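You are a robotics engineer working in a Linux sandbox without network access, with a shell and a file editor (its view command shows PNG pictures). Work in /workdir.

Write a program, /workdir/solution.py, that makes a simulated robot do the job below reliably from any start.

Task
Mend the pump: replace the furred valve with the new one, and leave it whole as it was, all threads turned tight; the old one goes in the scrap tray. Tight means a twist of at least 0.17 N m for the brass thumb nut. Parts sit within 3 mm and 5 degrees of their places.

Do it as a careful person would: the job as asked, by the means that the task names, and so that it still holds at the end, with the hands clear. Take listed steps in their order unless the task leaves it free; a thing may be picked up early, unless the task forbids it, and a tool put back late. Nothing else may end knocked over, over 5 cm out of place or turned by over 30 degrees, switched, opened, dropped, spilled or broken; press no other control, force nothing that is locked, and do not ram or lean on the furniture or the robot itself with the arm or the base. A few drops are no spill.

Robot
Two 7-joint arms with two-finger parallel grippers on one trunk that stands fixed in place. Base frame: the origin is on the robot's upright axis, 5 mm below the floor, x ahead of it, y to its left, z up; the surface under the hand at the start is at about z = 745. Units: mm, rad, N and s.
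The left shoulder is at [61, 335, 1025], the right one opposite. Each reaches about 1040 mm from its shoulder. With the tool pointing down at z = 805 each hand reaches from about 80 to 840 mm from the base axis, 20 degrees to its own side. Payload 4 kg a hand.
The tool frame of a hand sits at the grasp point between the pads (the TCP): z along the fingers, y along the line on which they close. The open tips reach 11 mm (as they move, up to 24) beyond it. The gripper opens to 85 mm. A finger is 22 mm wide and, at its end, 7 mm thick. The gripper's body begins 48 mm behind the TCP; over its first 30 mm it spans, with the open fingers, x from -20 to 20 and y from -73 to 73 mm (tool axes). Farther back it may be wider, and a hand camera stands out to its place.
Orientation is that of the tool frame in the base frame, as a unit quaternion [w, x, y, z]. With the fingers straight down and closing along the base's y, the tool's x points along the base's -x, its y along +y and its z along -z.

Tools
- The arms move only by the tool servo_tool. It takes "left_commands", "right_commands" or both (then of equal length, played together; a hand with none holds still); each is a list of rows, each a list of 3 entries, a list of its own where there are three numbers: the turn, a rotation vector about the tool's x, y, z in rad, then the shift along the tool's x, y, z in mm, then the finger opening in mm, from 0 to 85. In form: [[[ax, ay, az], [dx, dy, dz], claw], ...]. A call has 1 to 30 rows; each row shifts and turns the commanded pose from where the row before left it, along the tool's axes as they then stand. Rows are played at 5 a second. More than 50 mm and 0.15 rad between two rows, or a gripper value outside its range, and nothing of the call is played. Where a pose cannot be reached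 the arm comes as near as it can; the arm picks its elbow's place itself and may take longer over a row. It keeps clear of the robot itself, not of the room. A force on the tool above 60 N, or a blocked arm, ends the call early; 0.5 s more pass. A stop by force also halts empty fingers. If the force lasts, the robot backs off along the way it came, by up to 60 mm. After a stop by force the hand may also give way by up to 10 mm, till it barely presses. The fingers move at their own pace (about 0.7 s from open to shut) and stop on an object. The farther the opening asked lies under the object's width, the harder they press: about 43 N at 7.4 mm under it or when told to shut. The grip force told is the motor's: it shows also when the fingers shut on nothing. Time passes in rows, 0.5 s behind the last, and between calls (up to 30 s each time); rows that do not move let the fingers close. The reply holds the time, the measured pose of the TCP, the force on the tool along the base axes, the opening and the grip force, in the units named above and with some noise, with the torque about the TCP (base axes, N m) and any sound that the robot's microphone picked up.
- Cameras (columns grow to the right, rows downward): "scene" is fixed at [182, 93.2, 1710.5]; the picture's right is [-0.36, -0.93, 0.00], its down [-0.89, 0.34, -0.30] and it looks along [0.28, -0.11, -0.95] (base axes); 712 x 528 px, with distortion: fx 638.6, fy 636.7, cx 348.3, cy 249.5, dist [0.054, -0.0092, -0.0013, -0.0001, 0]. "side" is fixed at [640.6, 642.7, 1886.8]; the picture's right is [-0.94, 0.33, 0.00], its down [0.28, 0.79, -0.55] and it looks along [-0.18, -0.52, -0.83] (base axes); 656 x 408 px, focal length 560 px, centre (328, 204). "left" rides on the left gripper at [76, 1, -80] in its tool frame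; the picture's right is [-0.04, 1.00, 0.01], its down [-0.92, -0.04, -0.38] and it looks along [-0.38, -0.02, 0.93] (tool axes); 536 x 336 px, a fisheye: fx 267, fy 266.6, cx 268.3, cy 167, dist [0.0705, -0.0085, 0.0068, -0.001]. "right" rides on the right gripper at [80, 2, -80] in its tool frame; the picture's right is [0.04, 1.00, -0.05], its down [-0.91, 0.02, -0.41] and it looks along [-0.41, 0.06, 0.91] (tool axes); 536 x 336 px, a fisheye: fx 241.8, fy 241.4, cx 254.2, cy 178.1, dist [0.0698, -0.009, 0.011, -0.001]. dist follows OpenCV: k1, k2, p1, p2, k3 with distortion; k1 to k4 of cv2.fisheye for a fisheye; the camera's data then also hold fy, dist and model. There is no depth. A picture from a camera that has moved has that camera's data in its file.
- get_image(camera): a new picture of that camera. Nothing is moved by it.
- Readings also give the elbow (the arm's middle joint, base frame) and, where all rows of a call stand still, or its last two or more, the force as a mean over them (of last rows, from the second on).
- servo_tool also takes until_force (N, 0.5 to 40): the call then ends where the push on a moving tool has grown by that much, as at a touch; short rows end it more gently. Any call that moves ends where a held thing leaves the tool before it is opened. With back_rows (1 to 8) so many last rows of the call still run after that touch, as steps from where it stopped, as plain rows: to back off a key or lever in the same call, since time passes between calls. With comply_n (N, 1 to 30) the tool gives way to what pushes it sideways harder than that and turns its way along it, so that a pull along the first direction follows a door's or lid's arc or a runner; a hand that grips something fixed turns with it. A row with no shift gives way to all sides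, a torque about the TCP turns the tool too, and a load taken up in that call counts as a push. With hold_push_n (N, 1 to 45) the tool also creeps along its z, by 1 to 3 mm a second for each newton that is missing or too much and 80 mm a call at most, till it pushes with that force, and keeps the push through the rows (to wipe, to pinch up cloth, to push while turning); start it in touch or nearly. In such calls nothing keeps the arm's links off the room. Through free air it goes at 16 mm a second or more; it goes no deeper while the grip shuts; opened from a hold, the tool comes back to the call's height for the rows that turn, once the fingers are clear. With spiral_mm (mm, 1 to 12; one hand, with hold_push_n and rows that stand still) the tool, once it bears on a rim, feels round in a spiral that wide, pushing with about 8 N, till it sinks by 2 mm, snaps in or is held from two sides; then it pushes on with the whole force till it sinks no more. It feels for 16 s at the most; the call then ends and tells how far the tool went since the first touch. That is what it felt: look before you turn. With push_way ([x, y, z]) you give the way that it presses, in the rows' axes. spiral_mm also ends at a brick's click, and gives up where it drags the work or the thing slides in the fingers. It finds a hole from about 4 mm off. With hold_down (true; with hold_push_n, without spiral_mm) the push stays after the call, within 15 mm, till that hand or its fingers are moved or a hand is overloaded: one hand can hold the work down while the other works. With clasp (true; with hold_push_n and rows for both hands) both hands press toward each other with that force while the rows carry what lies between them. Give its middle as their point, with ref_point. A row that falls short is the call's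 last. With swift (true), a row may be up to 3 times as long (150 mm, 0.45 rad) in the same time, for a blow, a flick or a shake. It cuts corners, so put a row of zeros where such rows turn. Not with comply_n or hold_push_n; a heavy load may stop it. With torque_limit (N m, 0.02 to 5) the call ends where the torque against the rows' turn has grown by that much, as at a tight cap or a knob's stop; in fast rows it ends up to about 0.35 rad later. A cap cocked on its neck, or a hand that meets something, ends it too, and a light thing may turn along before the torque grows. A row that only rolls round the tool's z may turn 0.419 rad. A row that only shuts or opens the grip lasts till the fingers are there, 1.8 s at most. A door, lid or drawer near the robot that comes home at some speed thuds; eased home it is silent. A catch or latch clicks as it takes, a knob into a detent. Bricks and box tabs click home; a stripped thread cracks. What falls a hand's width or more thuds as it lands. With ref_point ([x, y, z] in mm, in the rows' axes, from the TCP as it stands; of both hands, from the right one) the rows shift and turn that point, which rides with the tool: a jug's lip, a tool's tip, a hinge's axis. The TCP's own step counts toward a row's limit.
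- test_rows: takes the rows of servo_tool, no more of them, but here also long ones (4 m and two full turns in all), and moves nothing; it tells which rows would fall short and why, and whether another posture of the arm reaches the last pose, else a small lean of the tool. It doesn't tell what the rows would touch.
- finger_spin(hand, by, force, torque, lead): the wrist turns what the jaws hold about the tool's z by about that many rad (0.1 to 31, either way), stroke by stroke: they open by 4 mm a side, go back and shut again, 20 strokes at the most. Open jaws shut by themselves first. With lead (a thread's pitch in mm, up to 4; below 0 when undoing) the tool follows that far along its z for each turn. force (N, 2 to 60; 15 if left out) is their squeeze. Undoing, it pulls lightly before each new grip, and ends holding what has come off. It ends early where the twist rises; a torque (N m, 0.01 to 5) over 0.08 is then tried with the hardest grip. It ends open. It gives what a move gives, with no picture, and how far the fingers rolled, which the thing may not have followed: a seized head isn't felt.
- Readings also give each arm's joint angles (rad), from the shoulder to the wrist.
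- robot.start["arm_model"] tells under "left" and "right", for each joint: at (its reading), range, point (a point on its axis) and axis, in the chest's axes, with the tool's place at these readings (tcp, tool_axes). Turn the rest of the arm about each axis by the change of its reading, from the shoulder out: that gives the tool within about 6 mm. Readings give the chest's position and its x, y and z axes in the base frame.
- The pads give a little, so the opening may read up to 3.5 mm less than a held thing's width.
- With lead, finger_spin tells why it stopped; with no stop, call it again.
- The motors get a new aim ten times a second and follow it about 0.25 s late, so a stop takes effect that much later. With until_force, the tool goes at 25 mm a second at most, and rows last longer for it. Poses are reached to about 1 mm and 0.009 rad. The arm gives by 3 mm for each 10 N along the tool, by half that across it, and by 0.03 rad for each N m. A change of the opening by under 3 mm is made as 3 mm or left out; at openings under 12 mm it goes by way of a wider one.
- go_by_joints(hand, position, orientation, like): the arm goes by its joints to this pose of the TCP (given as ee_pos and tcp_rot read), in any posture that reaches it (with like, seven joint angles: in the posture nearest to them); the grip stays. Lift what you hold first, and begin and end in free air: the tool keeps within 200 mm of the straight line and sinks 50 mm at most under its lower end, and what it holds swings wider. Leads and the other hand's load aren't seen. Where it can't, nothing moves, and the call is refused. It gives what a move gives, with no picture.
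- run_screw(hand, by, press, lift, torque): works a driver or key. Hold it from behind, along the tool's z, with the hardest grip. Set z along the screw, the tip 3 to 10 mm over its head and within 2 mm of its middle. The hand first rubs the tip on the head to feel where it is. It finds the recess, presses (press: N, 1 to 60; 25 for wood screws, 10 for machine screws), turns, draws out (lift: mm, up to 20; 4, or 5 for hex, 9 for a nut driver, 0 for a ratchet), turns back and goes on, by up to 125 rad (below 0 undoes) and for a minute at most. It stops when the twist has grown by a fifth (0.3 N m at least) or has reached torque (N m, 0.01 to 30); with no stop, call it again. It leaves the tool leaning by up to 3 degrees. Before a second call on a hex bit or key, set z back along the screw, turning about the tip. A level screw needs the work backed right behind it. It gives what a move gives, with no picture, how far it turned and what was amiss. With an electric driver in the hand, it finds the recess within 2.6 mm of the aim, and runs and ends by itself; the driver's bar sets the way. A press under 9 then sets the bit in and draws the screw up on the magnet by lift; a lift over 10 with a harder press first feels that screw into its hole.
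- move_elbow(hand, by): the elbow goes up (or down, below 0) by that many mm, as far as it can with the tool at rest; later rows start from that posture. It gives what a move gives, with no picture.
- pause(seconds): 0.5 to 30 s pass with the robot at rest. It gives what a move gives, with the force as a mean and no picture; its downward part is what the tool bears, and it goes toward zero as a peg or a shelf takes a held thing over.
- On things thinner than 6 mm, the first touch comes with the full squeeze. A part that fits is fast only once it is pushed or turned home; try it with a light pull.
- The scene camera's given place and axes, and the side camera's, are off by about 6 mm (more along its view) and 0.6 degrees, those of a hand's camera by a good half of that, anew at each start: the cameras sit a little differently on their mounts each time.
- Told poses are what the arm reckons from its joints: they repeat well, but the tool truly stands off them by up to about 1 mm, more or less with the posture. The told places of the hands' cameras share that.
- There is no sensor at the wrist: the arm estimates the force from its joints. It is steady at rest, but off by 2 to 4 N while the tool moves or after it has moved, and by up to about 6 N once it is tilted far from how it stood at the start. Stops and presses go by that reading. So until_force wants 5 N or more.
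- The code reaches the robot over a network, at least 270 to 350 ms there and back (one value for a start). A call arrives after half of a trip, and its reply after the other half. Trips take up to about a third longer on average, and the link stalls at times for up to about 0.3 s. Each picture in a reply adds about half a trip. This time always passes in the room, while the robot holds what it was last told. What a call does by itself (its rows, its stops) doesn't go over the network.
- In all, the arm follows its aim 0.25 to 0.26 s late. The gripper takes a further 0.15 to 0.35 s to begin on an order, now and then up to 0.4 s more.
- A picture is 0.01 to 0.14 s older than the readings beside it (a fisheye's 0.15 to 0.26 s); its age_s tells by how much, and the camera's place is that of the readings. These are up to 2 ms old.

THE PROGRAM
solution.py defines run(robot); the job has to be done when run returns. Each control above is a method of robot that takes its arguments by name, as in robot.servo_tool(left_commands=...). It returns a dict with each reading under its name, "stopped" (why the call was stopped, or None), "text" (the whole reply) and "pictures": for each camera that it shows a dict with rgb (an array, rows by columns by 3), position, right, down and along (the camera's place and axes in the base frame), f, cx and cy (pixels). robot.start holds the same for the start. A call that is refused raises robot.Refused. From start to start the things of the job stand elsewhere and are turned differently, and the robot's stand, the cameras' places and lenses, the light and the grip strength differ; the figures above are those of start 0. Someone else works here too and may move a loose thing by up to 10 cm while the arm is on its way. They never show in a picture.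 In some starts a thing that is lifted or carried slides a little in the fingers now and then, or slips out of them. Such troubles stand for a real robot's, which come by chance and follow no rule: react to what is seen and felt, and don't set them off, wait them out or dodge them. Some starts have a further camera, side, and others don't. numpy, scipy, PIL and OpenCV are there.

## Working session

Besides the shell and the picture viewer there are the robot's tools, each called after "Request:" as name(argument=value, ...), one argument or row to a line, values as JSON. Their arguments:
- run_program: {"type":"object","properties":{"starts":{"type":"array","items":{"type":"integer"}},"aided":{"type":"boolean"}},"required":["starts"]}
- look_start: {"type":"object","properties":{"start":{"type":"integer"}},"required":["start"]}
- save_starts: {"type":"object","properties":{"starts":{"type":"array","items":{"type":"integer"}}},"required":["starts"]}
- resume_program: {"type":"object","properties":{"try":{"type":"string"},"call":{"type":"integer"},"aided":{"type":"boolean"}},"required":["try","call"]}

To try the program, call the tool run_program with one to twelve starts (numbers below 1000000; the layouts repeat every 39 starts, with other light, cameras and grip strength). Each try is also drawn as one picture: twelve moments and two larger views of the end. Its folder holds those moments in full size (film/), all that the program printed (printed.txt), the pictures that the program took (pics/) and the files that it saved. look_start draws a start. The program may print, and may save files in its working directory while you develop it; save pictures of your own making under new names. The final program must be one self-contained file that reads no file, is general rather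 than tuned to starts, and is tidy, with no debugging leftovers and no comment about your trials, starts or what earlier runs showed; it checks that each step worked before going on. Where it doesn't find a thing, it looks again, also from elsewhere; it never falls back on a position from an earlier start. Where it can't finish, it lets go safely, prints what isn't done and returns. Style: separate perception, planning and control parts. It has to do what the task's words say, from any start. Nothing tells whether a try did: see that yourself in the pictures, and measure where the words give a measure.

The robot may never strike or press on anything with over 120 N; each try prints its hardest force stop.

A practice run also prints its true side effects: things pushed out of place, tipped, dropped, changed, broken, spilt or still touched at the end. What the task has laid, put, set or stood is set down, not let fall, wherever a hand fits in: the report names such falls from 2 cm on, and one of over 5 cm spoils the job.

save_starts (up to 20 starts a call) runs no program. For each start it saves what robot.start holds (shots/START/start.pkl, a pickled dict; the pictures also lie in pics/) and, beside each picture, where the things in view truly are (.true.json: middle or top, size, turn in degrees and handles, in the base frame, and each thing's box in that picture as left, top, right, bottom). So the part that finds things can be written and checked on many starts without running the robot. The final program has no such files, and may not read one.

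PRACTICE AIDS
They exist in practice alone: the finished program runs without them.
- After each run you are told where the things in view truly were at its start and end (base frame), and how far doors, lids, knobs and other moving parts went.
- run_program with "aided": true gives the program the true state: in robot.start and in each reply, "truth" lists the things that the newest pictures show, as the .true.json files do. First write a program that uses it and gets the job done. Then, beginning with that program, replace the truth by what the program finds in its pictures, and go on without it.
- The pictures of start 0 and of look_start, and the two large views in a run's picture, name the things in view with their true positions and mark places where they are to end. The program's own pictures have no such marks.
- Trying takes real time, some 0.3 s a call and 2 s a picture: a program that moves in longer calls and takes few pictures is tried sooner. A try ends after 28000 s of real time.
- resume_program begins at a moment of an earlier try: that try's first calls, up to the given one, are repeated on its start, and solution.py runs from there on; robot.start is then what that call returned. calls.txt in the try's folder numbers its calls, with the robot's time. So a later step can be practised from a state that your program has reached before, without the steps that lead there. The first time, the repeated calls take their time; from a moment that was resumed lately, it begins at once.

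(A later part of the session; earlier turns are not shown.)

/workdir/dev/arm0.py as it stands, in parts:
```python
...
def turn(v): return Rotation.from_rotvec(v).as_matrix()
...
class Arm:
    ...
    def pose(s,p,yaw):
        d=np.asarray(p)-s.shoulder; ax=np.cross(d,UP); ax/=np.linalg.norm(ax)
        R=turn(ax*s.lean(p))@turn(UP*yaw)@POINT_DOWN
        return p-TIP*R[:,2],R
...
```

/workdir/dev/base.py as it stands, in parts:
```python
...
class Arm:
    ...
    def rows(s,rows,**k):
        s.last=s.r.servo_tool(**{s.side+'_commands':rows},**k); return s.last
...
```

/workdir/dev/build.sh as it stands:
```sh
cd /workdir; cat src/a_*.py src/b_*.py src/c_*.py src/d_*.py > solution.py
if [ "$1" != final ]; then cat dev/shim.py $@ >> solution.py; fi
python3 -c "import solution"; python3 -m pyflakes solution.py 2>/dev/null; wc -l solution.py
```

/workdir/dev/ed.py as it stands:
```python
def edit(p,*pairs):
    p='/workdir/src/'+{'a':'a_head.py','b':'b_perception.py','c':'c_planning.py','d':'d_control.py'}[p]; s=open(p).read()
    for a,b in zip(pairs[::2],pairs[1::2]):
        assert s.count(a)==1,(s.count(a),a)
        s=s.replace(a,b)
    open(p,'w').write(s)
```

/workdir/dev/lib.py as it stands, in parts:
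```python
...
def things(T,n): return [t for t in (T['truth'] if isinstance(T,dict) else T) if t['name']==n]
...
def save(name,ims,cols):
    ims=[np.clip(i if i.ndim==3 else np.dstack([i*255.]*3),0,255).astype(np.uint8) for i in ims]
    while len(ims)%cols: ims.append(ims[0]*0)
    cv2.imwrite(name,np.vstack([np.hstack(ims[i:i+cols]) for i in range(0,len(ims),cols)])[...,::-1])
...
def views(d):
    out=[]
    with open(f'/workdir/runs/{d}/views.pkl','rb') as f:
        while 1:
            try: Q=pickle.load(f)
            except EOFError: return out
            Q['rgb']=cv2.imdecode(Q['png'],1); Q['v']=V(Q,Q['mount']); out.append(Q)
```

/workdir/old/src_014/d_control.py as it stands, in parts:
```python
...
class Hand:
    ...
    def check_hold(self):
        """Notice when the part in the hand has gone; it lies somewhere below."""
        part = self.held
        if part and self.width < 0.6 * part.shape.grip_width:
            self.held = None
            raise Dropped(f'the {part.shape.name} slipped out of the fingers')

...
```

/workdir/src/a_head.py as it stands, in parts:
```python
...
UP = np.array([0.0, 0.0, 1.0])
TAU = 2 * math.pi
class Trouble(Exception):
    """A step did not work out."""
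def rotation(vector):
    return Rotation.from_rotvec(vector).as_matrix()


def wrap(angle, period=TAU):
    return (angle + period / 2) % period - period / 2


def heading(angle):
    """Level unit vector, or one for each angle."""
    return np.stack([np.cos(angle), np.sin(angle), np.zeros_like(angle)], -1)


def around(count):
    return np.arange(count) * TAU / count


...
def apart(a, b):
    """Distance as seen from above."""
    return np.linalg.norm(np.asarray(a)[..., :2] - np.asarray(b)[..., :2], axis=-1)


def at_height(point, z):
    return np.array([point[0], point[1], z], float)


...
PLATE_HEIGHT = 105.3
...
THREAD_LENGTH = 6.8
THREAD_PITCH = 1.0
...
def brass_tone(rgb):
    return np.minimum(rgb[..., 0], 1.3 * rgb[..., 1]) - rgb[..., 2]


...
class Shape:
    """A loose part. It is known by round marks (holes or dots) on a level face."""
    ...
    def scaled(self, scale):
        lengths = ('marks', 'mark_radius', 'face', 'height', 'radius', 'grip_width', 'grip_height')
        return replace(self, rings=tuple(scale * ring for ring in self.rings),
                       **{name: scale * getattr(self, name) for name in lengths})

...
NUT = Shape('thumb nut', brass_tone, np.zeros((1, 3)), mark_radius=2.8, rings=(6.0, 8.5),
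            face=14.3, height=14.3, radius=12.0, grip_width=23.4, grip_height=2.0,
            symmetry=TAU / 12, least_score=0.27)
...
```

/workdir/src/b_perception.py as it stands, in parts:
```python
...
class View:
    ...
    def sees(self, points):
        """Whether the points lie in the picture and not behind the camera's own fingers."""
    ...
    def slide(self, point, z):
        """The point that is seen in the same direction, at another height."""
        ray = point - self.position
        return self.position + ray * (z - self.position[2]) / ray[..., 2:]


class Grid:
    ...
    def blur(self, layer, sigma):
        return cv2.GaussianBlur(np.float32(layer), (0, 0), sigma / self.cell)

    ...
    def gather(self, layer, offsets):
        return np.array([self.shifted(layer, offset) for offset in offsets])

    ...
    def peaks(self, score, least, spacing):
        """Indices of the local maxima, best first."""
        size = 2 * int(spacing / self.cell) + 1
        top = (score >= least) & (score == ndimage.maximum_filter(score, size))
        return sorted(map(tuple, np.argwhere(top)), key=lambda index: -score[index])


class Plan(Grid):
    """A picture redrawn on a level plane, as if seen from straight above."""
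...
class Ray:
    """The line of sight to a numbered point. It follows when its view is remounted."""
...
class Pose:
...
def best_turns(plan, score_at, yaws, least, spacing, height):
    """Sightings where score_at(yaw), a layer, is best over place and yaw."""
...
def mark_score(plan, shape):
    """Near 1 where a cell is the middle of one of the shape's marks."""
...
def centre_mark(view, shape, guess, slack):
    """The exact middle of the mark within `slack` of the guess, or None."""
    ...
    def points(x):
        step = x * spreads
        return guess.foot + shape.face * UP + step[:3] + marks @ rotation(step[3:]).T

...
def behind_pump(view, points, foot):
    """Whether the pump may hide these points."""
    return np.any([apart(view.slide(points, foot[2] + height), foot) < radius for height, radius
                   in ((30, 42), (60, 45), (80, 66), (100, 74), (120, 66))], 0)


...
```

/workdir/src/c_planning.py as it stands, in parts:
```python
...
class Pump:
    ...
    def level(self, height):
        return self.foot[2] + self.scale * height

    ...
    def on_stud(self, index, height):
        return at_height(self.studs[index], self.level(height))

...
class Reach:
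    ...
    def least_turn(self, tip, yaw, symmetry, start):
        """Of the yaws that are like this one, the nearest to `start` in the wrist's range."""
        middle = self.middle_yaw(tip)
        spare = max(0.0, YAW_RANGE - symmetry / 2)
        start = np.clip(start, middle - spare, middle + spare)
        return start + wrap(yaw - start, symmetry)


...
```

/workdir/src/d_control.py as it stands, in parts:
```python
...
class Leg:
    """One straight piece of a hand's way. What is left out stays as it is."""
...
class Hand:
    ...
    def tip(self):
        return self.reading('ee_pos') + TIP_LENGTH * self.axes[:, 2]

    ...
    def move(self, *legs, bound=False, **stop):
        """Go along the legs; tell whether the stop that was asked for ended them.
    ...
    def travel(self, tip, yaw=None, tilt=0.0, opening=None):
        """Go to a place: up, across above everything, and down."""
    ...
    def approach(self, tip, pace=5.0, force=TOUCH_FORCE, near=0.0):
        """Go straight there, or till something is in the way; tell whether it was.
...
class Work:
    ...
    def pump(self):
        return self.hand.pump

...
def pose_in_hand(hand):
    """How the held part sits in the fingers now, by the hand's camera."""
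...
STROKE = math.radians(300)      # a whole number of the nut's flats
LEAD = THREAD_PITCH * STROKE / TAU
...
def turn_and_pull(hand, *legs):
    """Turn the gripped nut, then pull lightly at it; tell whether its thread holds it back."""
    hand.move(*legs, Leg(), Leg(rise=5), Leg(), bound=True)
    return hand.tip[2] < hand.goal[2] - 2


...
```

Request:
resume_program(
  try="015_start3",
  call=48,
  aided=true,
)

```text
start 3: the program ran to its end; ended at 214 s after 25 calls; force stops 0; side effects: none; picture: runs/016_start3/film.png
truly, at the start (base frame, mm): valve middle [652.0, 82.0, 753.0], turned 160.0 degrees; pump head middle [553.0, 87.0, 854.0], turned -85.0 degrees; brass thumb nut middle [591.0, 91.0, 855.0], turned -137.0 degrees; brass thumb nut middle [510.0, 121.0, 854.0], turned 124.0 degrees; brass thumb nut middle [518.0, 46.0, 853.0], turned -85.0 degrees; pump scrap top [567.0, -60.0, 745.0], turned -93.0 degrees; spacer tube middle [511.0, -241.0, 790.0], turned -81.0 degrees; spacer tube middle [519.0, -292.0, 790.0], turned -81.0 degrees; spacer tube middle [527.0, -342.0, 790.0], turned -81.0 degrees; spacer holder middle [519.0, -292.0, 754.0], turned -81.0 degrees; scrap tray middle [567.0, -60.0, 753.0], turned -93.0 degrees; sealing washer middle [410.0, -318.0, 745.0], turned -96.0 degrees; sealing washer middle [444.0, -350.0, 745.0], turned -85.0 degrees
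truly, at the end (base frame, mm): valve middle [652.0, 82.0, 753.0], turned 160.0 degrees; pump head middle [553.0, 87.0, 854.0], turned -85.0 degrees; brass thumb nut middle [591.0, 91.0, 856.0], turned 165.0 degrees; brass thumb nut middle [510.0, 121.0, 854.0], turned 124.0 degrees; brass thumb nut middle [518.0, 46.0, 853.0], turned -85.0 degrees; pump scrap top [567.0, -60.0, 745.0], turned -93.0 degrees; scrap tray middle [567.0, -60.0, 753.0], turned -93.0 degrees; leaflet middle [894.0, 72.0, 872.0], turned -81.0 degrees; spacer tube middle [511.0, -241.0, 790.0], turned -81.0 degrees; thumb nut middle [465.0, -521.0, 748.0], turned -93.0 degrees; vent dome middle [685.0, -247.0, 761.0], turned -67.0 degrees; sealing washer middle [489.0, -416.0, 745.0], turned -85.0 degrees; sealing washer middle [444.0, -350.0, 745.0], turned -85.0 degrees; sealing washer middle [410.0, -318.0, 745.0], turned -96.0 degrees; spacer tube middle [527.0, -342.0, 790.0], turned -81.0 degrees; spacer tube middle [519.0, -292.0, 790.0], turned -81.0 degrees
 F [ 0.1 -1.5  0.4] w 23.4 [[553.0, 87.0, 854.0], [591.0, 91.0, 855.0], [510.0, 121.0, 854.0], [518.0, 46.0, 853.0]]
n pull [592.   91.9 851.2] d [-0.05, 0.05, -0.0] rot [-0.0021, 0.0019, -0.0] F [ 1.3 -2.1 -5.9] w 23.4 [[553.0, 87.0, 854.0], [591.0, 91.0, 855.0], [510.0, 121.0, 854.0], [518.0, 46.0, 853.0]]
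n back [592.   91.9 851.2] d [0.0, -0.05, 0.0] rot [0.002, 0.0001, 0.0] F [-0.4 -0.3  0.4] w 23.4 [[553.0, 87.0, 854.0], [591.0, 91.0, 855.0], [510.0, 121.0, 854.0], [518.0, 46.0, 853.0]]
n turn [593.   91.5 854.4] d [1.07, -0.32, 3.2] rot [-0.0062, -0.0053, 1.0421] F [-0.6  0.5  3.7] w 23.4 [[553.0, 87.0, 854.0], [591.0, 91.0, 856.0], [510.0, 121.0, 854.0], [518.0, 46.0, 853.0]]
n pull [593.   91.6 854.4] d [0.01, 0.04, -0.0] rot [0.0018, 0.0036, 0.0045] F [ 2.3 -1.1 -3.5] w 23.4 [[553.0, 87.0, 854.0], [591.0, 91.0, 856.0], [510.0, 121.0, 854.0], [518.0, 46.0, 853.0]]
n back [593.1  91.5 854.4] d [0.02, -0.06, 0.0] rot [0.0009, -0.0027, 0.0018] F [ 1.9 -1.6  3. ] w 23.4 [[553.0, 87.0, 854.0], [591.0, 91.0, 856.0], [510.0, 121.0, 854.0], [518.0, 46.0, 853.0]]
open [591.5  92.  922. ] d [-1.55, 0.53, 67.6] rot [0.008, 0.0031, 2.9813] F [-0.2  0.4  0.2] w 40.2 
135.0776485911179
s[0, 0, -0.049] [591.1  91.6 922.3] d [-0.37, -0.46, 0.3] rot [-0.0011, 0.0026, -0.0045] F [ 0.1 -0.9  0.4] w 40.2 
s[0, 0, -0.051] [591.7  92.3 924.6] d [0.56, 0.72, 2.3] rot [-0.0008, -0.0018, -0.0] F [ 0.  -0.7  0.1] w 40.2 
s[0, 0, -0.149] [591.4  91.5 927.7] d [-0.26, -0.82, 3.1] rot [0.0008, 0.0018, 0.0] F [-0.3 -0.3 -0.2] w 40.2 
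s[0, 0, 0.151] [591.   91.4 922. ] d [-0.4, -0.1, -5.7] rot [0.0, 0.0, 0.0] F [ 0.6 -0.2 -0.4] w 40.2 
s[0.06, 0, 0] [593.5  89.9 922.6] d [2.5, -1.5, 0.6] rot [0.0, 0.0, 0.0] F [ 0.2 -0.5  1. ] w 40.2 
s[0.145, 0, 0] [595.7  88.2 922.2] d [2.2, -1.7, -0.4] rot [0.0, 0.0, 0.0] F [-0.2  0.5 -0.9] w 40.2 
s[0.16, 0, 0] [599.4  83.6 922.3] d [3.7, -4.6, 0.1] rot [0.0, 0.0, 0.0] F [ 0.2  0.2 -0.4] w 40.2 
s[-0.22, 0, 0] [595.9  87.9 922.4] d [-3.5, 4.3, 0.1] rot [0.0, 0.0, 0.0] F [ 0.3 -0.1 -0.5] w 40.2 
t0.0004 [595.9  88.2 921.7] d [-0.03, 0.36, -0.7] rot [0.0011, -0.0026, 0.0126] F [ 0.8  0.7 -0.4] w 40.2 
t0.0006 [595.5  88.3 922. ] d [-0.42, 0.06, 0.3] rot [-0.0018, 0.0008, 0.0134] F [-0.4  0.4 -0.1] w 40.2 
t0.004 [595.5  88.3 922.2] d [0.02, 0.04, 0.2] rot [0.0018, -0.0008, 0.1172] F [-0.8  0.8 -0.3] w 40.2 
t-0.006 [596.   87.7 921.9] d [0.49, -0.63, -0.3] rot [0.0017, 0.0034, -0.1692] F [-0.3  0.4  0.1] w 40.2 
real 52 s, clock 214, calls 25
```

```bash
cd /workdir/dev && python3 - <<'EOF'
from ed import edit
edit('a','''def blue_tone(rgb):''','''def shiny_brass_tone(rgb):
    """High on brass, also where it mirrors a lamp."""
    return np.maximum(brass_tone(rgb), rgb[..., :2].min(-1) - 100)


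def blue_tone(rgb):''',
'''NUT = Shape('thumb nut', brass_tone, np.zeros((1, 3)), mark_radius=2.8, rings=(6.0, 8.5),
''','''NUT = Shape('thumb nut', shiny_brass_tone, np.zeros((1, 3)), mark_radius=2.8, rings=(6.0, 8.5),
''',
'''HEAD = Shape(''','''NUT_ON_STUD = replace(NUT, tone=brass_tone)
HEAD = Shape(''')
edit('b','mark_score(tops, NUT)','mark_score(tops, NUT_ON_STUD)',
'''def find_pump(view''','''def rim_score(plan, radius):
    """Near 1 where a cell is the middle of a disc that stands out from its ground."""
    rgb, ways = plan.blur(plan.rgb, 0.7), radius * heading(around(12))
    face = np.median(plan.gather(rgb, 0.65 * ways[::3]), 0)
    steps = [np.linalg.norm(plan.gather(rgb, share * ways) - face, axis=-1) for share in (1.05, 1.25)]
    return np.sort(np.maximum(*steps), 0)[2] / (0.4 * np.linalg.norm(face, axis=-1) + 20)


def find_pump(view''',
'''        return best_turns(plan, lambda yaw: marks, [0.0], shape.least_score, 10, shape.face)
''','''        score = np.minimum(marks, rim_score(plan, shape.radius))
        return best_turns(plan, lambda yaw: score, [0.0], shape.least_score, 10, shape.face)
''')
edit('d','''        rays += [Ray(view, index, point) for index, top in enumerate(tops)
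                 if view.sees(top) and (point := centre_mark(view, NUT, top, 14)) is not None]
''','''        for index in np.flatnonzero(view.sees(tops)):
            point = centre_mark(view, NUT_ON_STUD, tops[index], 14)
            rays += [] if point is None else [Ray(view, index, point)]
''',
'''            rows.append([(turn / count).tolist(), (shift / count @ self.aim_axes).tolist(),
                         self.opening])
            self.aim_axes = self.aim_axes @ rotation(turn / count)
        self.aim = self.aim + shift
''','''            step = np.round(shift / count @ self.aim_axes, 1)   # as the robot rounds it
            rows.append([(turn / count).tolist(), step.tolist(), self.opening])
            self.aim = self.aim + self.aim_axes @ step
            self.aim_axes = self.aim_axes @ rotation(turn / count)
''')
EOF
cat > t8.py <<'EOF'
from lib import *
# nut scores (mark, rim) on true loose nuts and false ones
T=[];F=[];ims=[];fims=[]
for d in sys.argv[1:]:
    for n,Q in enumerate(views(d)):
        if not Q['pump'] or Q['tag'] in('survey','pose_in_hand') or not Q['truth']: continue
        if n%2 and Q['tag']=='search' or n>90: continue
        v=Q['v']; sh=NUT.scaled(Q['pump']['scale']); z=Q['pump']['foot'][2]
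        N=[np.array(t['centre']) for t in things(Q,'brass thumb nut')]
        plan=Plan(v,at_height(v.position,z+sh.face),270,1.0)
        m=mark_score(plan,sh); r=rim_score(plan,sh.radius)
        for c in N:
            if c[2]<z+10 and v.sees(at_height(c,z+14)+10*heading(around(6))).all() and apart(c,v.position)<200 and not behind_pump(v,c,Q['pump']['foot']):
                w=apart(plan.points,c)<4; i=np.unravel_index(np.argmax(np.minimum(m,r)*w),m.shape)
                T.append((m[i],r[i],d,n,Plan(v,at_height(c,z+14),25,0.4).rgb))
        for i in plan.peaks(m,0.27,10):
            p=plan.points[i]
            if all(apart(v.slide(p,c[2]+7),c)>8 for c in N): F.append((m[i],r[i],d,n,Plan(v,p,25,0.4).rgb))
T.sort(key=lambda t:min(t[:2])); F.sort(key=lambda t:-min(t[:2]))
print(len(T),len(F)); 
for L in (T,F): print([('%.2f %.2f'%t[:2],t[2][-2:],t[3]) for t in L[:24]])
print(np.percentile([t[:2] for t in T],[0,5,50],axis=0), (np.array([min(t[:2]) for t in F])>0.27).sum())
save('a.png',[t[4] for t in T[:24]+F[:48]],12)
EOF
time python3 t8.py 015_start1 015_start3 015_start13 015_start20 015_start28 015_start36 014_start0 014_start19
```

```text
265 768
[('0.24 0.21', '13', 79), ('0.52 0.27', '13', 82), ('0.46 0.28', '13', 52), ('0.28 0.68', '36', 60), ('0.29 0.51', '36', 16), ('0.41 0.31', 't1', 39), ('0.34 0.31', '13', 90), ('0.32 0.51', '36', 20), ('0.33 0.50', '36', 55), ('0.33 0.63', 't1', 30), ('0.36 0.34', '13', 84), ('0.49 0.35', '13', 78), ('0.39 0.35', '13', 48), ('0.35 0.63', '36', 34), ('0.36 0.56', '36', 24), ('0.46 0.36', '13', 55), ('0.37 0.68', '36', 24), ('0.37 0.60', '36', 51), ('0.38 0.53', '36', 29), ('0.38 0.56', '36', 50), ('0.38 0.55', '36', 26), ('0.38 0.57', '36', 33), ('0.38 0.52', '36', 46), ('0.38 0.53', '20', 25)]
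[('0.51 0.59', 't3', 22), ('0.51 0.82', '13', 39), ('0.50 0.58', 't0', 27), ('0.49 0.56', 't3', 57), ('0.48 0.50', '19', 11), ('0.66 0.48', '13', 72), ('0.47 0.50', 't3', 20), ('0.45 0.75', 't3', 29), ('0.45 0.70', '20', 60), ('0.44 0.51', 't3', 57), ('0.43 0.49', 't3', 22), ('0.43 0.59', 't1', 24), ('0.43 0.70', '20', 62), ('0.58 0.42', 't0', 18), ('0.64 0.42', '20', 82), ('0.41 0.66', '20', 15), ('0.49 0.41', '19', 36), ('0.42 0.41', '20', 20), ('0.41 0.43', '20', 88), ('0.41 0.42', '20', 15), ('0.45 0.40', '28', 57), ('0.40 0.78', 't3', 30), ('0.40 0.47', 't0', 27), ('0.42 0.40', '19', 9)]
[[0.24 0.21]
 [0.38 0.41]
 [0.55 0.63]] 169
real	1m30.459s
user	1m34.510s
sys	0m7.568s
```

View /workdir/dev/a.png

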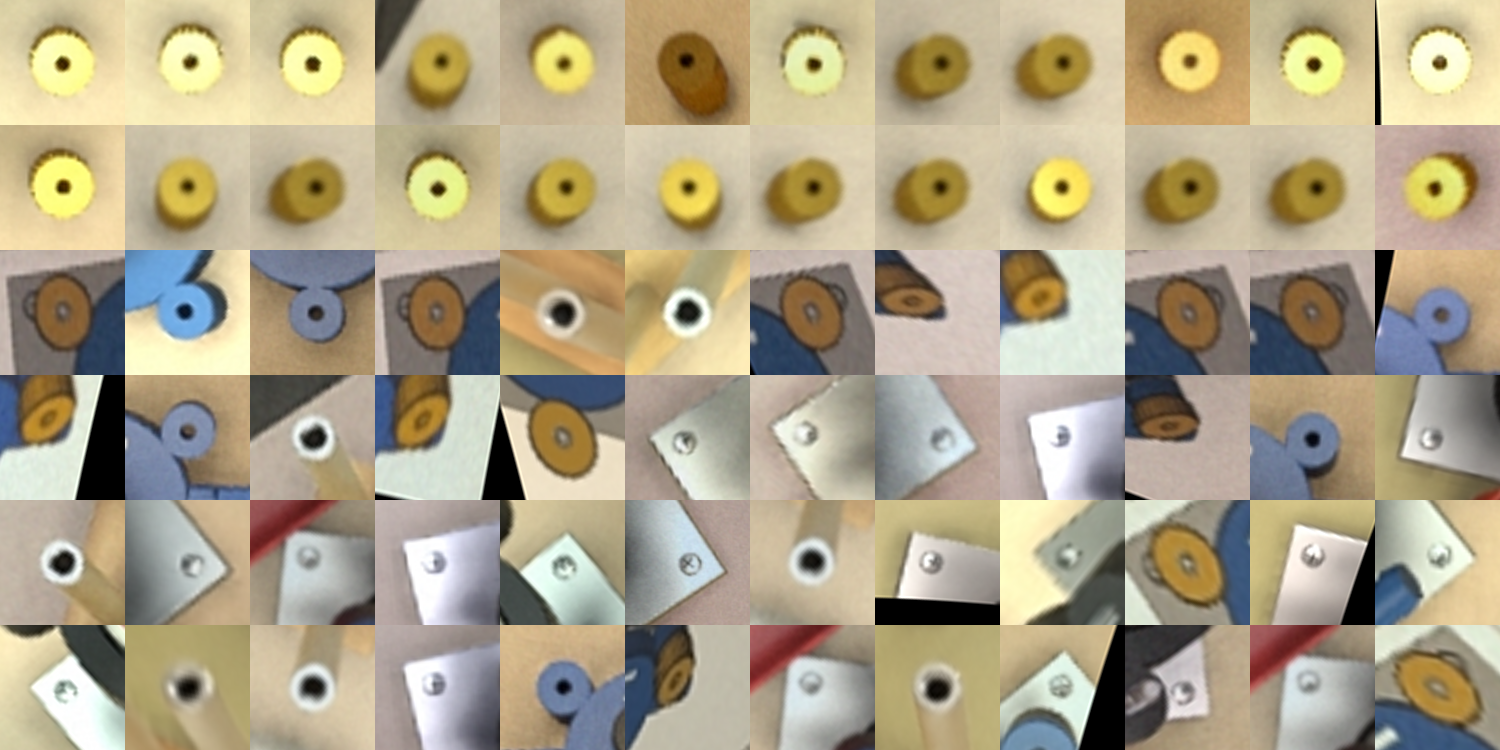

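```bash
cd /workdir/dev && python3 - <<'EOF'
from ed import edit
edit('a','''    return np.maximum(brass_tone(rgb), rgb[..., :2].min(-1) - 100)
''','''    return np.clip(8 * (rgb[..., 1] - rgb[..., 2]), 0, rgb[..., 1])
''')
edit('b','''    steps = [np.linalg.norm(plan.gather(rgb, share * ways) - face, axis=-1) for share in (1.05, 1.25)]
    return np.sort(np.maximum(*steps), 0)[2] / (0.4 * np.linalg.norm(face, axis=-1) + 20)
''','''    steps = [np.linalg.norm(plan.gather(rgb, far * ways) - face, axis=-1) for far in (1.05, 1.25)]
    return np.sort(np.maximum(*steps), 0)[2] / (0.15 * np.linalg.norm(face, axis=-1) + 30)
''')
EOF
time python3 t8.py 015_start1 015_start3 015_start13 015_start20 015_start28 015_start36 014_start0 014_start19
```

```text
265 701
[('0.00 0.00', '20', 34), ('0.00 0.00', '20', 44), ('0.00 0.00', '20', 66), ('0.30 1.36', '20', 47), ('0.35 1.07', '20', 24), ('0.43 0.36', '13', 79), ('0.38 1.24', '20', 77), ('0.43 0.70', '13', 78), ('0.48 0.47', 't1', 39), ('0.49 1.34', '20', 58), ('0.49 0.98', '20', 64), ('0.49 1.20', '36', 60), ('0.51 0.87', 't1', 49), ('0.53 0.85', '36', 20), ('0.53 1.21', 't1', 21), ('0.53 1.21', '36', 44), ('0.54 1.24', 't1', 30), ('0.54 0.94', '36', 24), ('0.54 1.14', 't1', 25), ('0.54 0.86', '36', 55), ('0.66 0.55', '13', 82), ('0.55 1.32', 't1', 43), ('0.55 0.99', '36', 16), ('0.56 0.56', '13', 52)]
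[('0.65 1.06', 't1', 18), ('0.63 1.31', '20', 62), ('0.62 1.25', '20', 15), ('0.62 0.64', '19', 24), ('0.59 1.21', '19', 12), ('0.59 0.70', '19', 9), ('0.57 1.37', 't3', 30), ('0.56 0.56', '13', 35), ('0.60 0.56', '20', 41), ('0.55 0.72', '13', 32), ('0.54 1.02', 't3', 29), ('0.53 0.99', '19', 11), ('0.53 0.63', '19', 35), ('0.54 0.52', '20', 36), ('0.51 0.53', '13', 27), ('0.55 0.51', '13', 72), ('0.51 1.18', 't1', 33), ('0.62 0.49', '20', 46), ('0.49 0.58', 't1', 37), ('0.49 1.11', '13', 31), ('0.48 0.49', '20', 36), ('0.47 0.90', '13', 31), ('0.47 0.48', '13', 72), ('0.48 0.47', '36', 15)]
[[0.   0.  ]
 [0.53 0.71]
 [0.66 1.17]] 291
real	1m30.515s
user	1m35.432s
sys	0m7.139s
```

View /workdir/dev/a.png

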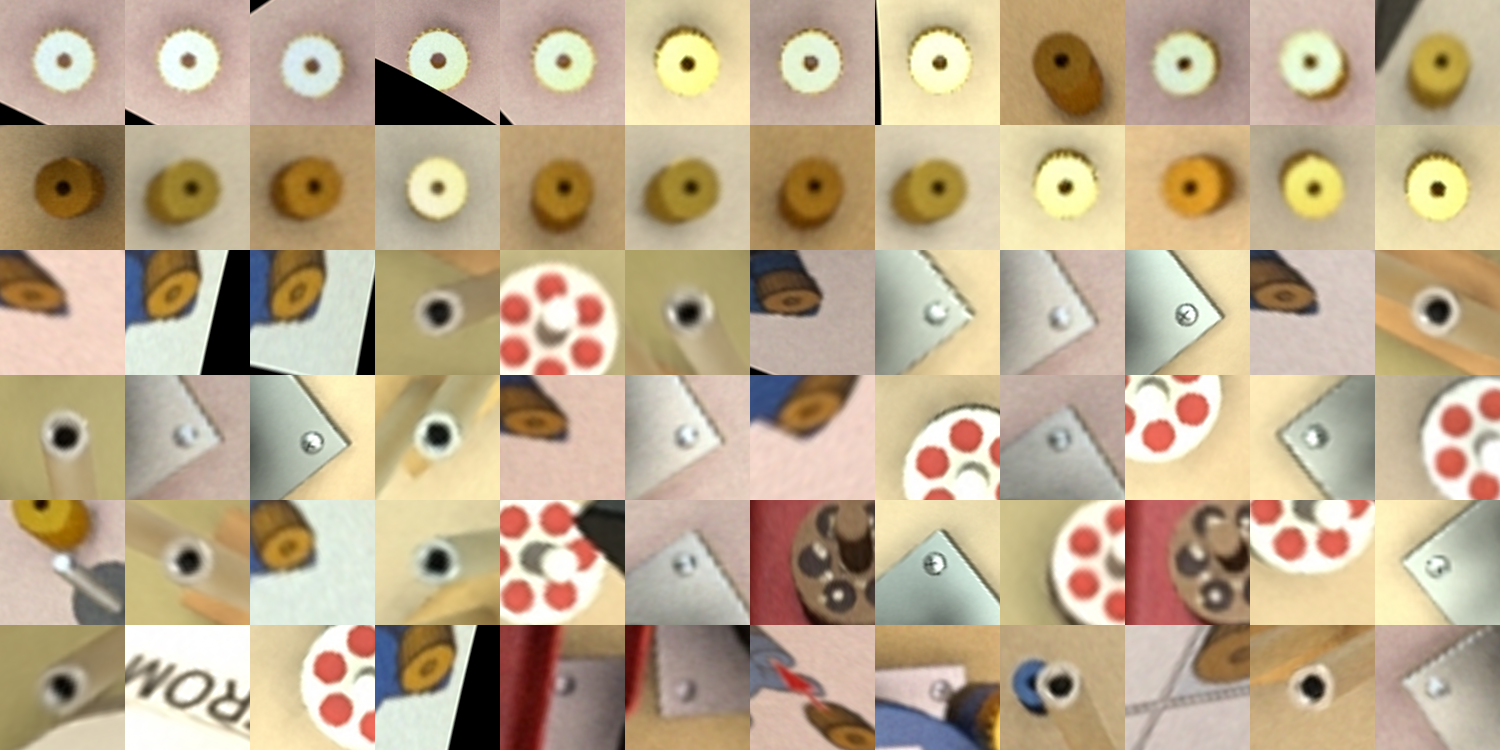

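```bash
cd /workdir/dev && python3 - <<'EOF'
from ed import edit
edit('a','''def shiny_brass_tone(rgb):
    """High on brass, also where it mirrors a lamp."""
    return np.clip(8 * (rgb[..., 1] - rgb[..., 2]), 0, rgb[..., 1])
''','''def light_tone(rgb):
    return rgb[..., :2].mean(-1)
''',"'thumb nut', shiny_brass_tone","'thumb nut', light_tone")
edit('b','''def rim_score(plan, radius):
    """Near 1 where a cell is the middle of a disc that stands out from its ground."""
''','''def brass_disc_score(plan, radius):
    """High where a cell is the middle of a disc of brass, which may glare white."""
''','''    return np.sort(np.maximum(*steps), 0)[2] / (0.15 * np.linalg.norm(face, axis=-1) + 30)
''','''    rim = np.sort(np.maximum(*steps), 0)[2] / (0.15 * np.linalg.norm(face, axis=-1) + 30)
    return np.minimum(rim, np.maximum(brass_tone(face) / 80, (face[..., 1] - 160) / 80))
''','rim_score(plan, shape.radius))','brass_disc_score(plan, shape.radius))')
EOF
sed -i 's/rim_score/brass_disc_score/' t8.py; time python3 t8.py 015_start1 015_start3 015_start13 015_start20 015_start28 015_start36 014_start0 014_start19
```

```text
265 538
[('0.40 0.36', '13', 79), ('0.47 1.17', '20', 44), ('0.59 0.47', 't1', 39), ('0.47 1.07', '20', 34), ('0.47 1.07', '20', 24), ('0.47 1.20', '36', 60), ('0.49 0.87', 't1', 49), ('0.50 1.21', 't1', 21), ('0.50 1.32', 't1', 43), ('0.50 0.85', '36', 20), ('0.51 1.24', 't1', 30), ('0.51 1.05', '20', 77), ('0.51 1.14', 't1', 25), ('0.51 1.06', '36', 44), ('0.51 0.94', '20', 66), ('0.52 0.86', '36', 55), ('0.52 0.94', '36', 24), ('0.53 1.07', '20', 47), ('0.53 0.94', '20', 64), ('0.54 0.99', '36', 16), ('0.54 1.04', 't1', 24), ('0.54 0.96', '36', 33), ('0.59 0.54', '13', 52), ('0.54 0.93', '36', 42)]
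[('0.73 0.72', '36', 39), ('0.71 0.96', '13', 72), ('0.70 0.77', '36', 21), ('0.70 0.74', '36', 56), ('0.73 0.69', '36', 17), ('0.71 0.69', '36', 30), ('0.68 0.68', '20', 82), ('0.68 0.71', '20', 82), ('0.61 0.64', '20', 84), ('0.66 0.60', '36', 47), ('0.62 0.59', '36', 39), ('0.70 0.58', '20', 82), ('0.75 0.58', '36', 30), ('0.66 0.57', '36', 17), ('0.71 0.54', '36', 21), ('0.66 0.53', '36', 56), ('0.67 0.51', '36', 17), ('0.70 0.50', '36', 39), ('0.70 0.49', '36', 30), ('0.68 0.48', '36', 47), ('0.47 0.54', 't1', 20), ('0.72 0.47', '36', 21), ('0.61 0.47', '19', 11), ('0.70 0.47', '13', 72)]
[[0.4  0.36]
 [0.51 0.79]
 [0.63 1.14]] 92
real	1m32.932s
user	1m38.176s
sys	0m7.086s
```

View /workdir/dev/a.png

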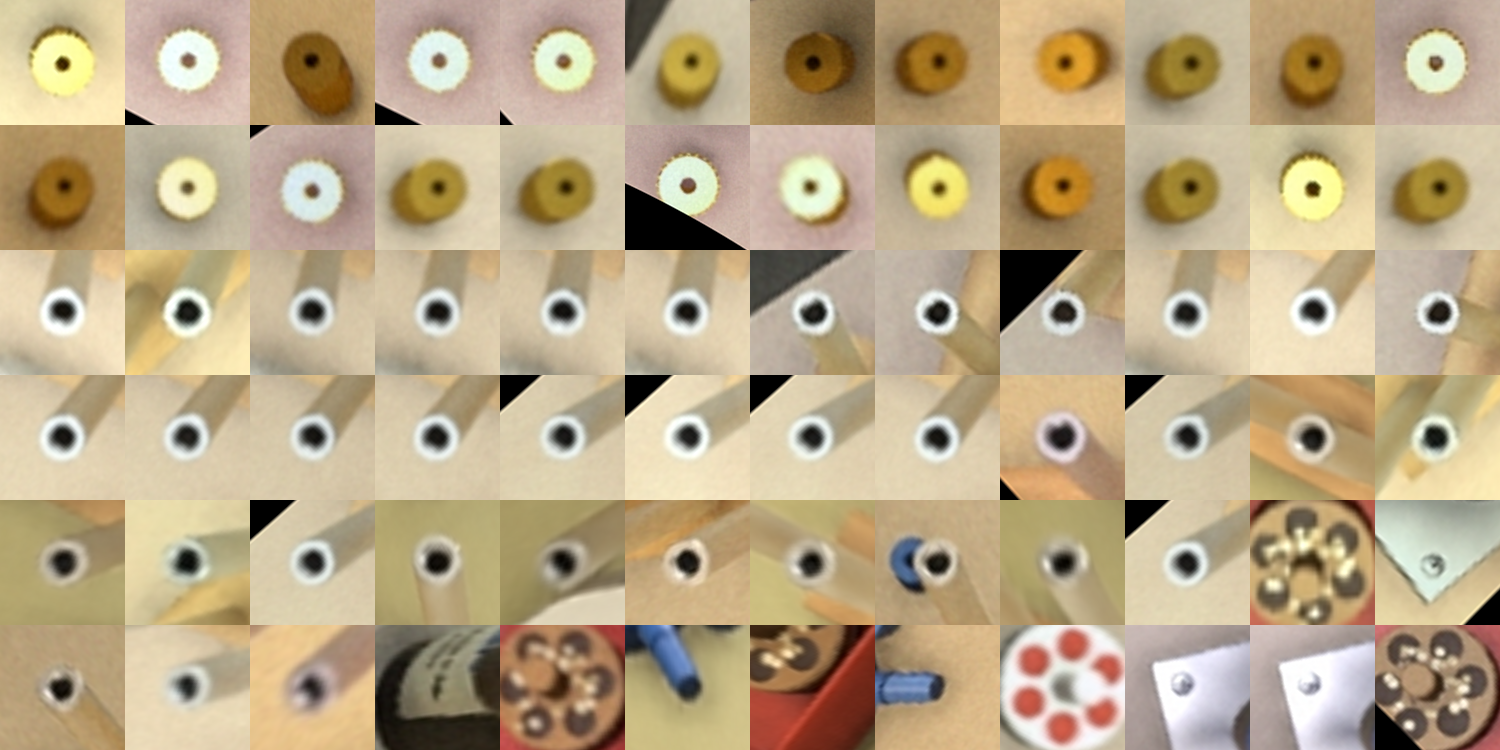

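```bash
cd /workdir && n=$(grep -n "has slid" runs/015_start20/log.txt | head -1 | cut -d: -f1); sed -n "$((n-16)),$((n+14))p" runs/015_start20/log.txt | cut -c1-145 | sed 's/  */ /g'; grep -h -A1 "PIC.*pose_in_hand" runs/015_start*/log.txt | grep fit | cut -c12-150 | sed 's/  */ /g'; cd dev; python3 - <<'EOF'
from ed import edit
edit('d','''def turn_and_pull(hand, *legs):
    """Turn the gripped nut, then pull lightly at it; tell whether its thread holds it back."""
    hand.move(*legs, Leg(), Leg(rise=5), Leg(), bound=True)
    return hand.tip[2] < hand.goal[2] - 2
''','''def thread_holds(hand):
    """Pull lightly at the gripped nut; tell whether its thread holds it back."""
    before = hand.tip[2]
    hand.move(Leg(to=at_height(hand.goal, before + 5)), Leg(), bound=True)
    return hand.tip[2] < before + 2.5
''',
'''        if not turn_and_pull(hand, Leg(rise=LEAD, yaw=hand.goal_yaw + STROKE, roll=0.4)):
            if not hand.approach(hand.goal + 8 * UP, force=12):
                nut.fitted, hand.hold.turn = False, 0.0
                return
        nut.pose.foot[2] = min(nut.pose.foot[2] + LEAD, hand.tip[2] - hand.hold.height + 0.5)
''','''        hand.move(Leg(rise=LEAD, yaw=hand.goal_yaw + STROKE, roll=0.4), bound=True)
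        if not thread_holds(hand) and not hand.approach(hand.goal + 12 * UP, force=10):
            nut.fitted, hand.hold.turn = False, 0.0
            return
        nut.pose.foot[2] = min(nut.pose.foot[2] + LEAD, work.pump.level(THREAD_START))
''',
'''    foot = work.pump.on_stud(index, PLATE_HEIGHT + THREAD_LENGTH)
''','''    foot = work.pump.on_stud(index, THREAD_START)
''',
'''    turn = Leg(rise=-THREAD_PITCH, yaw=hand.goal_yaw - STROKE, roll=0.3)
    if not turn_and_pull(hand, Leg(rise=-1), turn, Leg(rise=1)):
''','''    hand.move(Leg(rise=-1), Leg(rise=-THREAD_PITCH, yaw=hand.goal_yaw - STROKE, roll=0.3),
              bound=True)
    if not thread_holds(hand):
''',
'''LEAD = THREAD_PITCH * STROKE / TAU
''','''LEAD = THREAD_PITCH * STROKE / TAU
MOST_STROKES = math.ceil(1.8 * (THREAD_START - PLATE_HEIGHT) / LEAD)
''','range(math.ceil(1.8 * THREAD_LENGTH / LEAD))','range(MOST_STROKES)','range(math.ceil(1.5 * THREAD_LENGTH / LEAD))','range(MOST_STROKES)',
'''        if not self.approach(at_height(self.goal, expected - slack - 5), 1.5, force, 2 * slack + 5):
''','''        depth = slack + ARM_GIVE * force
        if not self.approach(at_height(self.goal, expected - depth), 1.5, force, depth + slack):
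''','''TOUCH_FORCE = 5.0
''','''TOUCH_FORCE = 5.0
ARM_GIVE = 1.2              # mm for each N, at the most
''','pose.tilt > math.radians(4.5)','pose.tilt > math.radians(6)')
edit('a','THREAD_LENGTH = 6.8\n','','STUD_HEIGHT = 114.0\n','THREAD_START = 112.1       # of the foot of a nut that has just caught\nSTUD_HEIGHT = 114.0\n')
EOF
cd ..; sh dev/build.sh
```

```text
 203 632.4 < measure Pose([630.8 156.4 731.4] yaw 32.7 tilt 2.3 s0.00)
 203 632.4 > pick_up new valve 2.67 0.00
 204 638.9 . l 25 [631.2 156.5 802.4] y153 l0.1 F [ 0.1 -0.1 -0.3] T -0.02 w 27.5 g 0.0
 205 638.9 PIC 37 pick_up [('valve', [631.0, 157.0, 746.0], 123.0, 0)]
 205 638.9 fit new valve 6 rays d [-0.2 1.1 -0.1] dyaw -0.0 [Pose([630.6 157.5 732.8] yaw 32.7 tilt 2.3 s0.00) 0.31]
 206 641.0 . l 3 [630.9 158.3 765. ] y153 l0.2 F [-0.1 -1.2 1.7] T 0.12 w 27.5 g 0.1
 206 641.0 > approach [630.6 157.5 746.8]
 207 642.7 . l 4 [631. 157.6 746.8] y152 l0.3 F [-0.1 -0.4 -0.9] T 0.13 w 27.5 g 0.0
 207 642.7 < approach False
 208 644.6 . l 1 [631.2 157.6 747.1] y152 l0.1 F [ 0. -0.4 -0.7] T 0.11 w 13.9 g 41.6
 209 645.9 . l 2 [631. 157.9 751.8] y152 l0.2 F [-0.3 -1.3 -1.7] T -0.08 w 13.9 g 42.3
 209 645.9 > insert 86.00 6.00 12
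 210 649.6 . l 14 [665.8 -4.7 851.3] y153 l0.2 F [-0.2 0.1 -1.3] T 0.09 w 13.9 g 42.2
 210 649.6 > pose_in_hand
 211 649.6 PIC 38 pose_in_hand [('valve', [665.0, -4.0, 850.0], 123.0, 0)]
 211 649.6 fit new valve 2 rays d [-0.3 0.1 2. ] dyaw 2.0 [Pose([665.5 -4.6 839. ] yaw 35.5 tilt 3.6 s0.00) 0.46]
 211 649.6 ! pose_in_hand Trouble('the new valve has slid in the fingers')
 211 649.6 ! insert Trouble('the new valve has slid in the fingers')
 211 649.6 > park
 211 649.6 > set_down [630.8 156.4 732.9]
 212 653.9 . l 14 [631.1 155.9 783.5] y153 l0.2 F [-0.1 -1. -1.3] T 0.04 w 13.9 g 41.7
 212 653.9 > approach [630.8 156.4 758.2]
 213 655.8 . l 5 [630.6 156.8 757.8] y153 l0.2 F [ 0.6 0.7 -1.1] T 0.14 w 13.9 g 41.8
 213 655.8 < approach False
 213 655.8 > feel 747.21 5
 213 655.8 > approach [630.8 156.4 737.2] 1.50 5.00 15
 214 658.9 . l 14 [631.2 156.1 747. ] y153 l0.2 F [-0.7 1.7 -1.2] T 0.08 w 13.9 g 41.6 stopped in row 11 (left hand): the force on the
 214 658.9 < approach True
 214 658.9 < feel -0.21
 215 660.3 . l 1 [631.2 156.1 747. ] y153 l0.2 F [-0.6 1.7 -1.7] T 0.08 w 24.5 g 0.1
 215 660.3 < set_down True
 fit new valve 2 rays d [-0.2 -0. 0.4] dyaw -0.7 [Pose([415.1 35.5 841. ] yaw 62.6 tilt 0.8 s0.00) 0.26]
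 fit pump head 2 rays d [0.3 0. 0.3] dyaw 0.1 [Pose([415.3 34.6 862.8] yaw 3.5 tilt 0.5 s0.00) 0.08]
 fit thumb nut 1 rays d [ 0.4 0.2 -0.3] dyaw 0.0 [Pose([464.6 37.7 862. ] yaw 294.2 tilt 0.0 s0.00) 0.17]
 fit thumb nut 1 rays d [0.2 0.1 0.6] dyaw 0.0 [Pose([383.7 70.9 861.6] yaw 291.3 tilt 0.0 s0.00) 0.09]
 fit thumb nut 1 rays d [ 0. 0. -0.1] dyaw 0.0 [Pose([388.1 -4.7 862.6] yaw 284.8 tilt 0.0 s0.00) 0.02]
 fit new valve 2 rays d [-0.1 -0. -0.3] dyaw 0.7 [Pose([656.9 -76.2 843.4] yaw -20.3 tilt 1.1 s0.00) 0.16]
 fit new valve 2 rays d [-0.3 -0.1 1.7] dyaw 1.8 [Pose([657.1 -76.1 844.6] yaw 40.6 tilt 3.0 s0.00) 0.34]
 fit new valve 2 rays d [-0.2 -0. 0.6] dyaw 1.1 [Pose([656.9 -76.2 843.9] yaw 39.9 tilt 1.6 s0.00) 0.23]
 fit pump head 2 rays d [-0.2 -0. 0.6] dyaw -0.7 [Pose([657.5 -75.5 866.3] yaw 38.3 tilt 1.7 s0.00) 0.06]
 fit thumb nut 1 rays d [ 0. -0.1 0.6] dyaw 0.0 [Pose([695.6 -45. 866.6] yaw -6.3 tilt 0.0 s0.00) 0.05]
 fit new valve 2 rays d [-0.2 0.1 1.1] dyaw 1.5 [Pose([665.8 -5. 836.9] yaw 35.1 tilt 2.7 s0.00) 0.33]
 fit new valve 2 rays d [-0.1 0. -0.9] dyaw 1.1 [Pose([665.1 -4.5 835.6] yaw 34.5 tilt 1.4 s0.00) 0.21]
 fit new valve 2 rays d [-0.3 0.1 2. ] dyaw 2.0 [Pose([665.5 -4.6 839. ] yaw 35.5 tilt 3.6 s0.00) 0.46]
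 fit new valve 2 rays d [-0.1 0.1 -0.1] dyaw 2.4 [Pose([664.2 -4.2 836.7] yaw 36.0 tilt 3.4 s0.00) 0.20]
 fit new valve 2 rays d [-0.2 0.1 1.3] dyaw 1.3 [Pose([664.6 -4.4 837.2] yaw 34.9 tilt 2.3 s0.00) 0.29]
 fit pump head 2 rays d [-0.1 -0.1 -0.5] dyaw 0.1 [Pose([665.1 -4.4 858.7] yaw 33.5 tilt 0.5 s0.00) 0.04]
 fit new valve 2 rays d [-0.1 0.1 0.8] dyaw 1.7 [Pose([544.4 88.8 843.4] yaw 7.3 tilt 2.0 s0.00) 0.23]
 fit pump head 2 rays d [-0. 0.1 0.4] dyaw 0.1 [Pose([544.4 88. 864.3] yaw 5.7 tilt 0.4 s0.00) 0.03]
 fit thumb nut 1 rays d [-0.3 -0.2 0.8] dyaw 0.0 [Pose([592.1 92. 864. ] yaw 305.9 tilt 0.0 s0.00) 0.12]
 fit thumb nut 1 rays d [-0.1 -0. -0.3] dyaw 0.0 [Pose([511.1 122.4 863. ] yaw 305.1 tilt 0.0 s0.00) 0.02]
 fit thumb nut 1 rays d [ 0.1 0.1 -0. ] dyaw 0.0 [Pose([517.7 47.3 863.5] yaw 298.3 tilt 0.0 s0.00) 0.06]
1635 solution.py
```

```bash
cd /workdir/dev; python3 - <<'EOF'
from ed import edit
edit('d','''    if not pose or apart(pose.foot, guess.foot) > 2 or pose.tilt > 0.09:
        raise Trouble(f'the {shape.name} has shifted in the fingers')
    sunk = guess.foot[2] - pose.foot[2]
    if not -2 < sunk < 6:
        raise Trouble(f'the {shape.name} has slid in the fingers')
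    hold.height += sunk if sunk > 1.5 else 0
    hold.turn = pose.yaw - hand.yaw
    return pose
''','''    if not pose or apart(pose.foot, guess.foot) > 2 or pose.tilt > math.radians(6):
        raise Trouble(f'the {shape.name} has shifted in the fingers')
    sunk = guess.foot[2] - pose.foot[2]
    if not -3.5 < sunk < 6:
        raise Trouble(f'the {shape.name} has slid in the fingers')
    if sunk > 1.5:
        hold.height += sunk
    if abs(pose.yaw - guess.yaw) > math.radians(3):
        hold.turn = pose.yaw - hand.yaw
''','''def pose_in_hand(hand):
    """How the held part sits in the fingers now, by the hand's camera."""''','''def check_hold(hand):
    """See how the held part sits in the fingers now, and allow for a small slide or turn."""''',
'''    hand.travel(foot + (hold.height + drop + 9) * UP,
                hand.reach.least_turn(foot, pump.yaw - hold.turn, symmetry, hand.goal_yaw))
    pose = pose_in_hand(hand)
    hand.move(Leg(to=hand.goal + at_height(foot - pose.foot, 0),
                  yaw=hand.goal_yaw + wrap(pump.yaw - pose.yaw, symmetry)))
''','''    turn = hold.turn
    hand.travel(foot + (hold.height + drop + 9) * UP,
                hand.reach.least_turn(foot, pump.yaw - turn, symmetry, hand.goal_yaw))
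    check_hold(hand)
    if hold.turn != turn:
        hand.move(Leg(yaw=hand.goal_yaw + turn - hold.turn))
''','''    pose_in_hand(hand)
''','''    check_hold(hand)
''')
EOF
cd ..; sh dev/build.sh
```

```text
1637 solution.py
```

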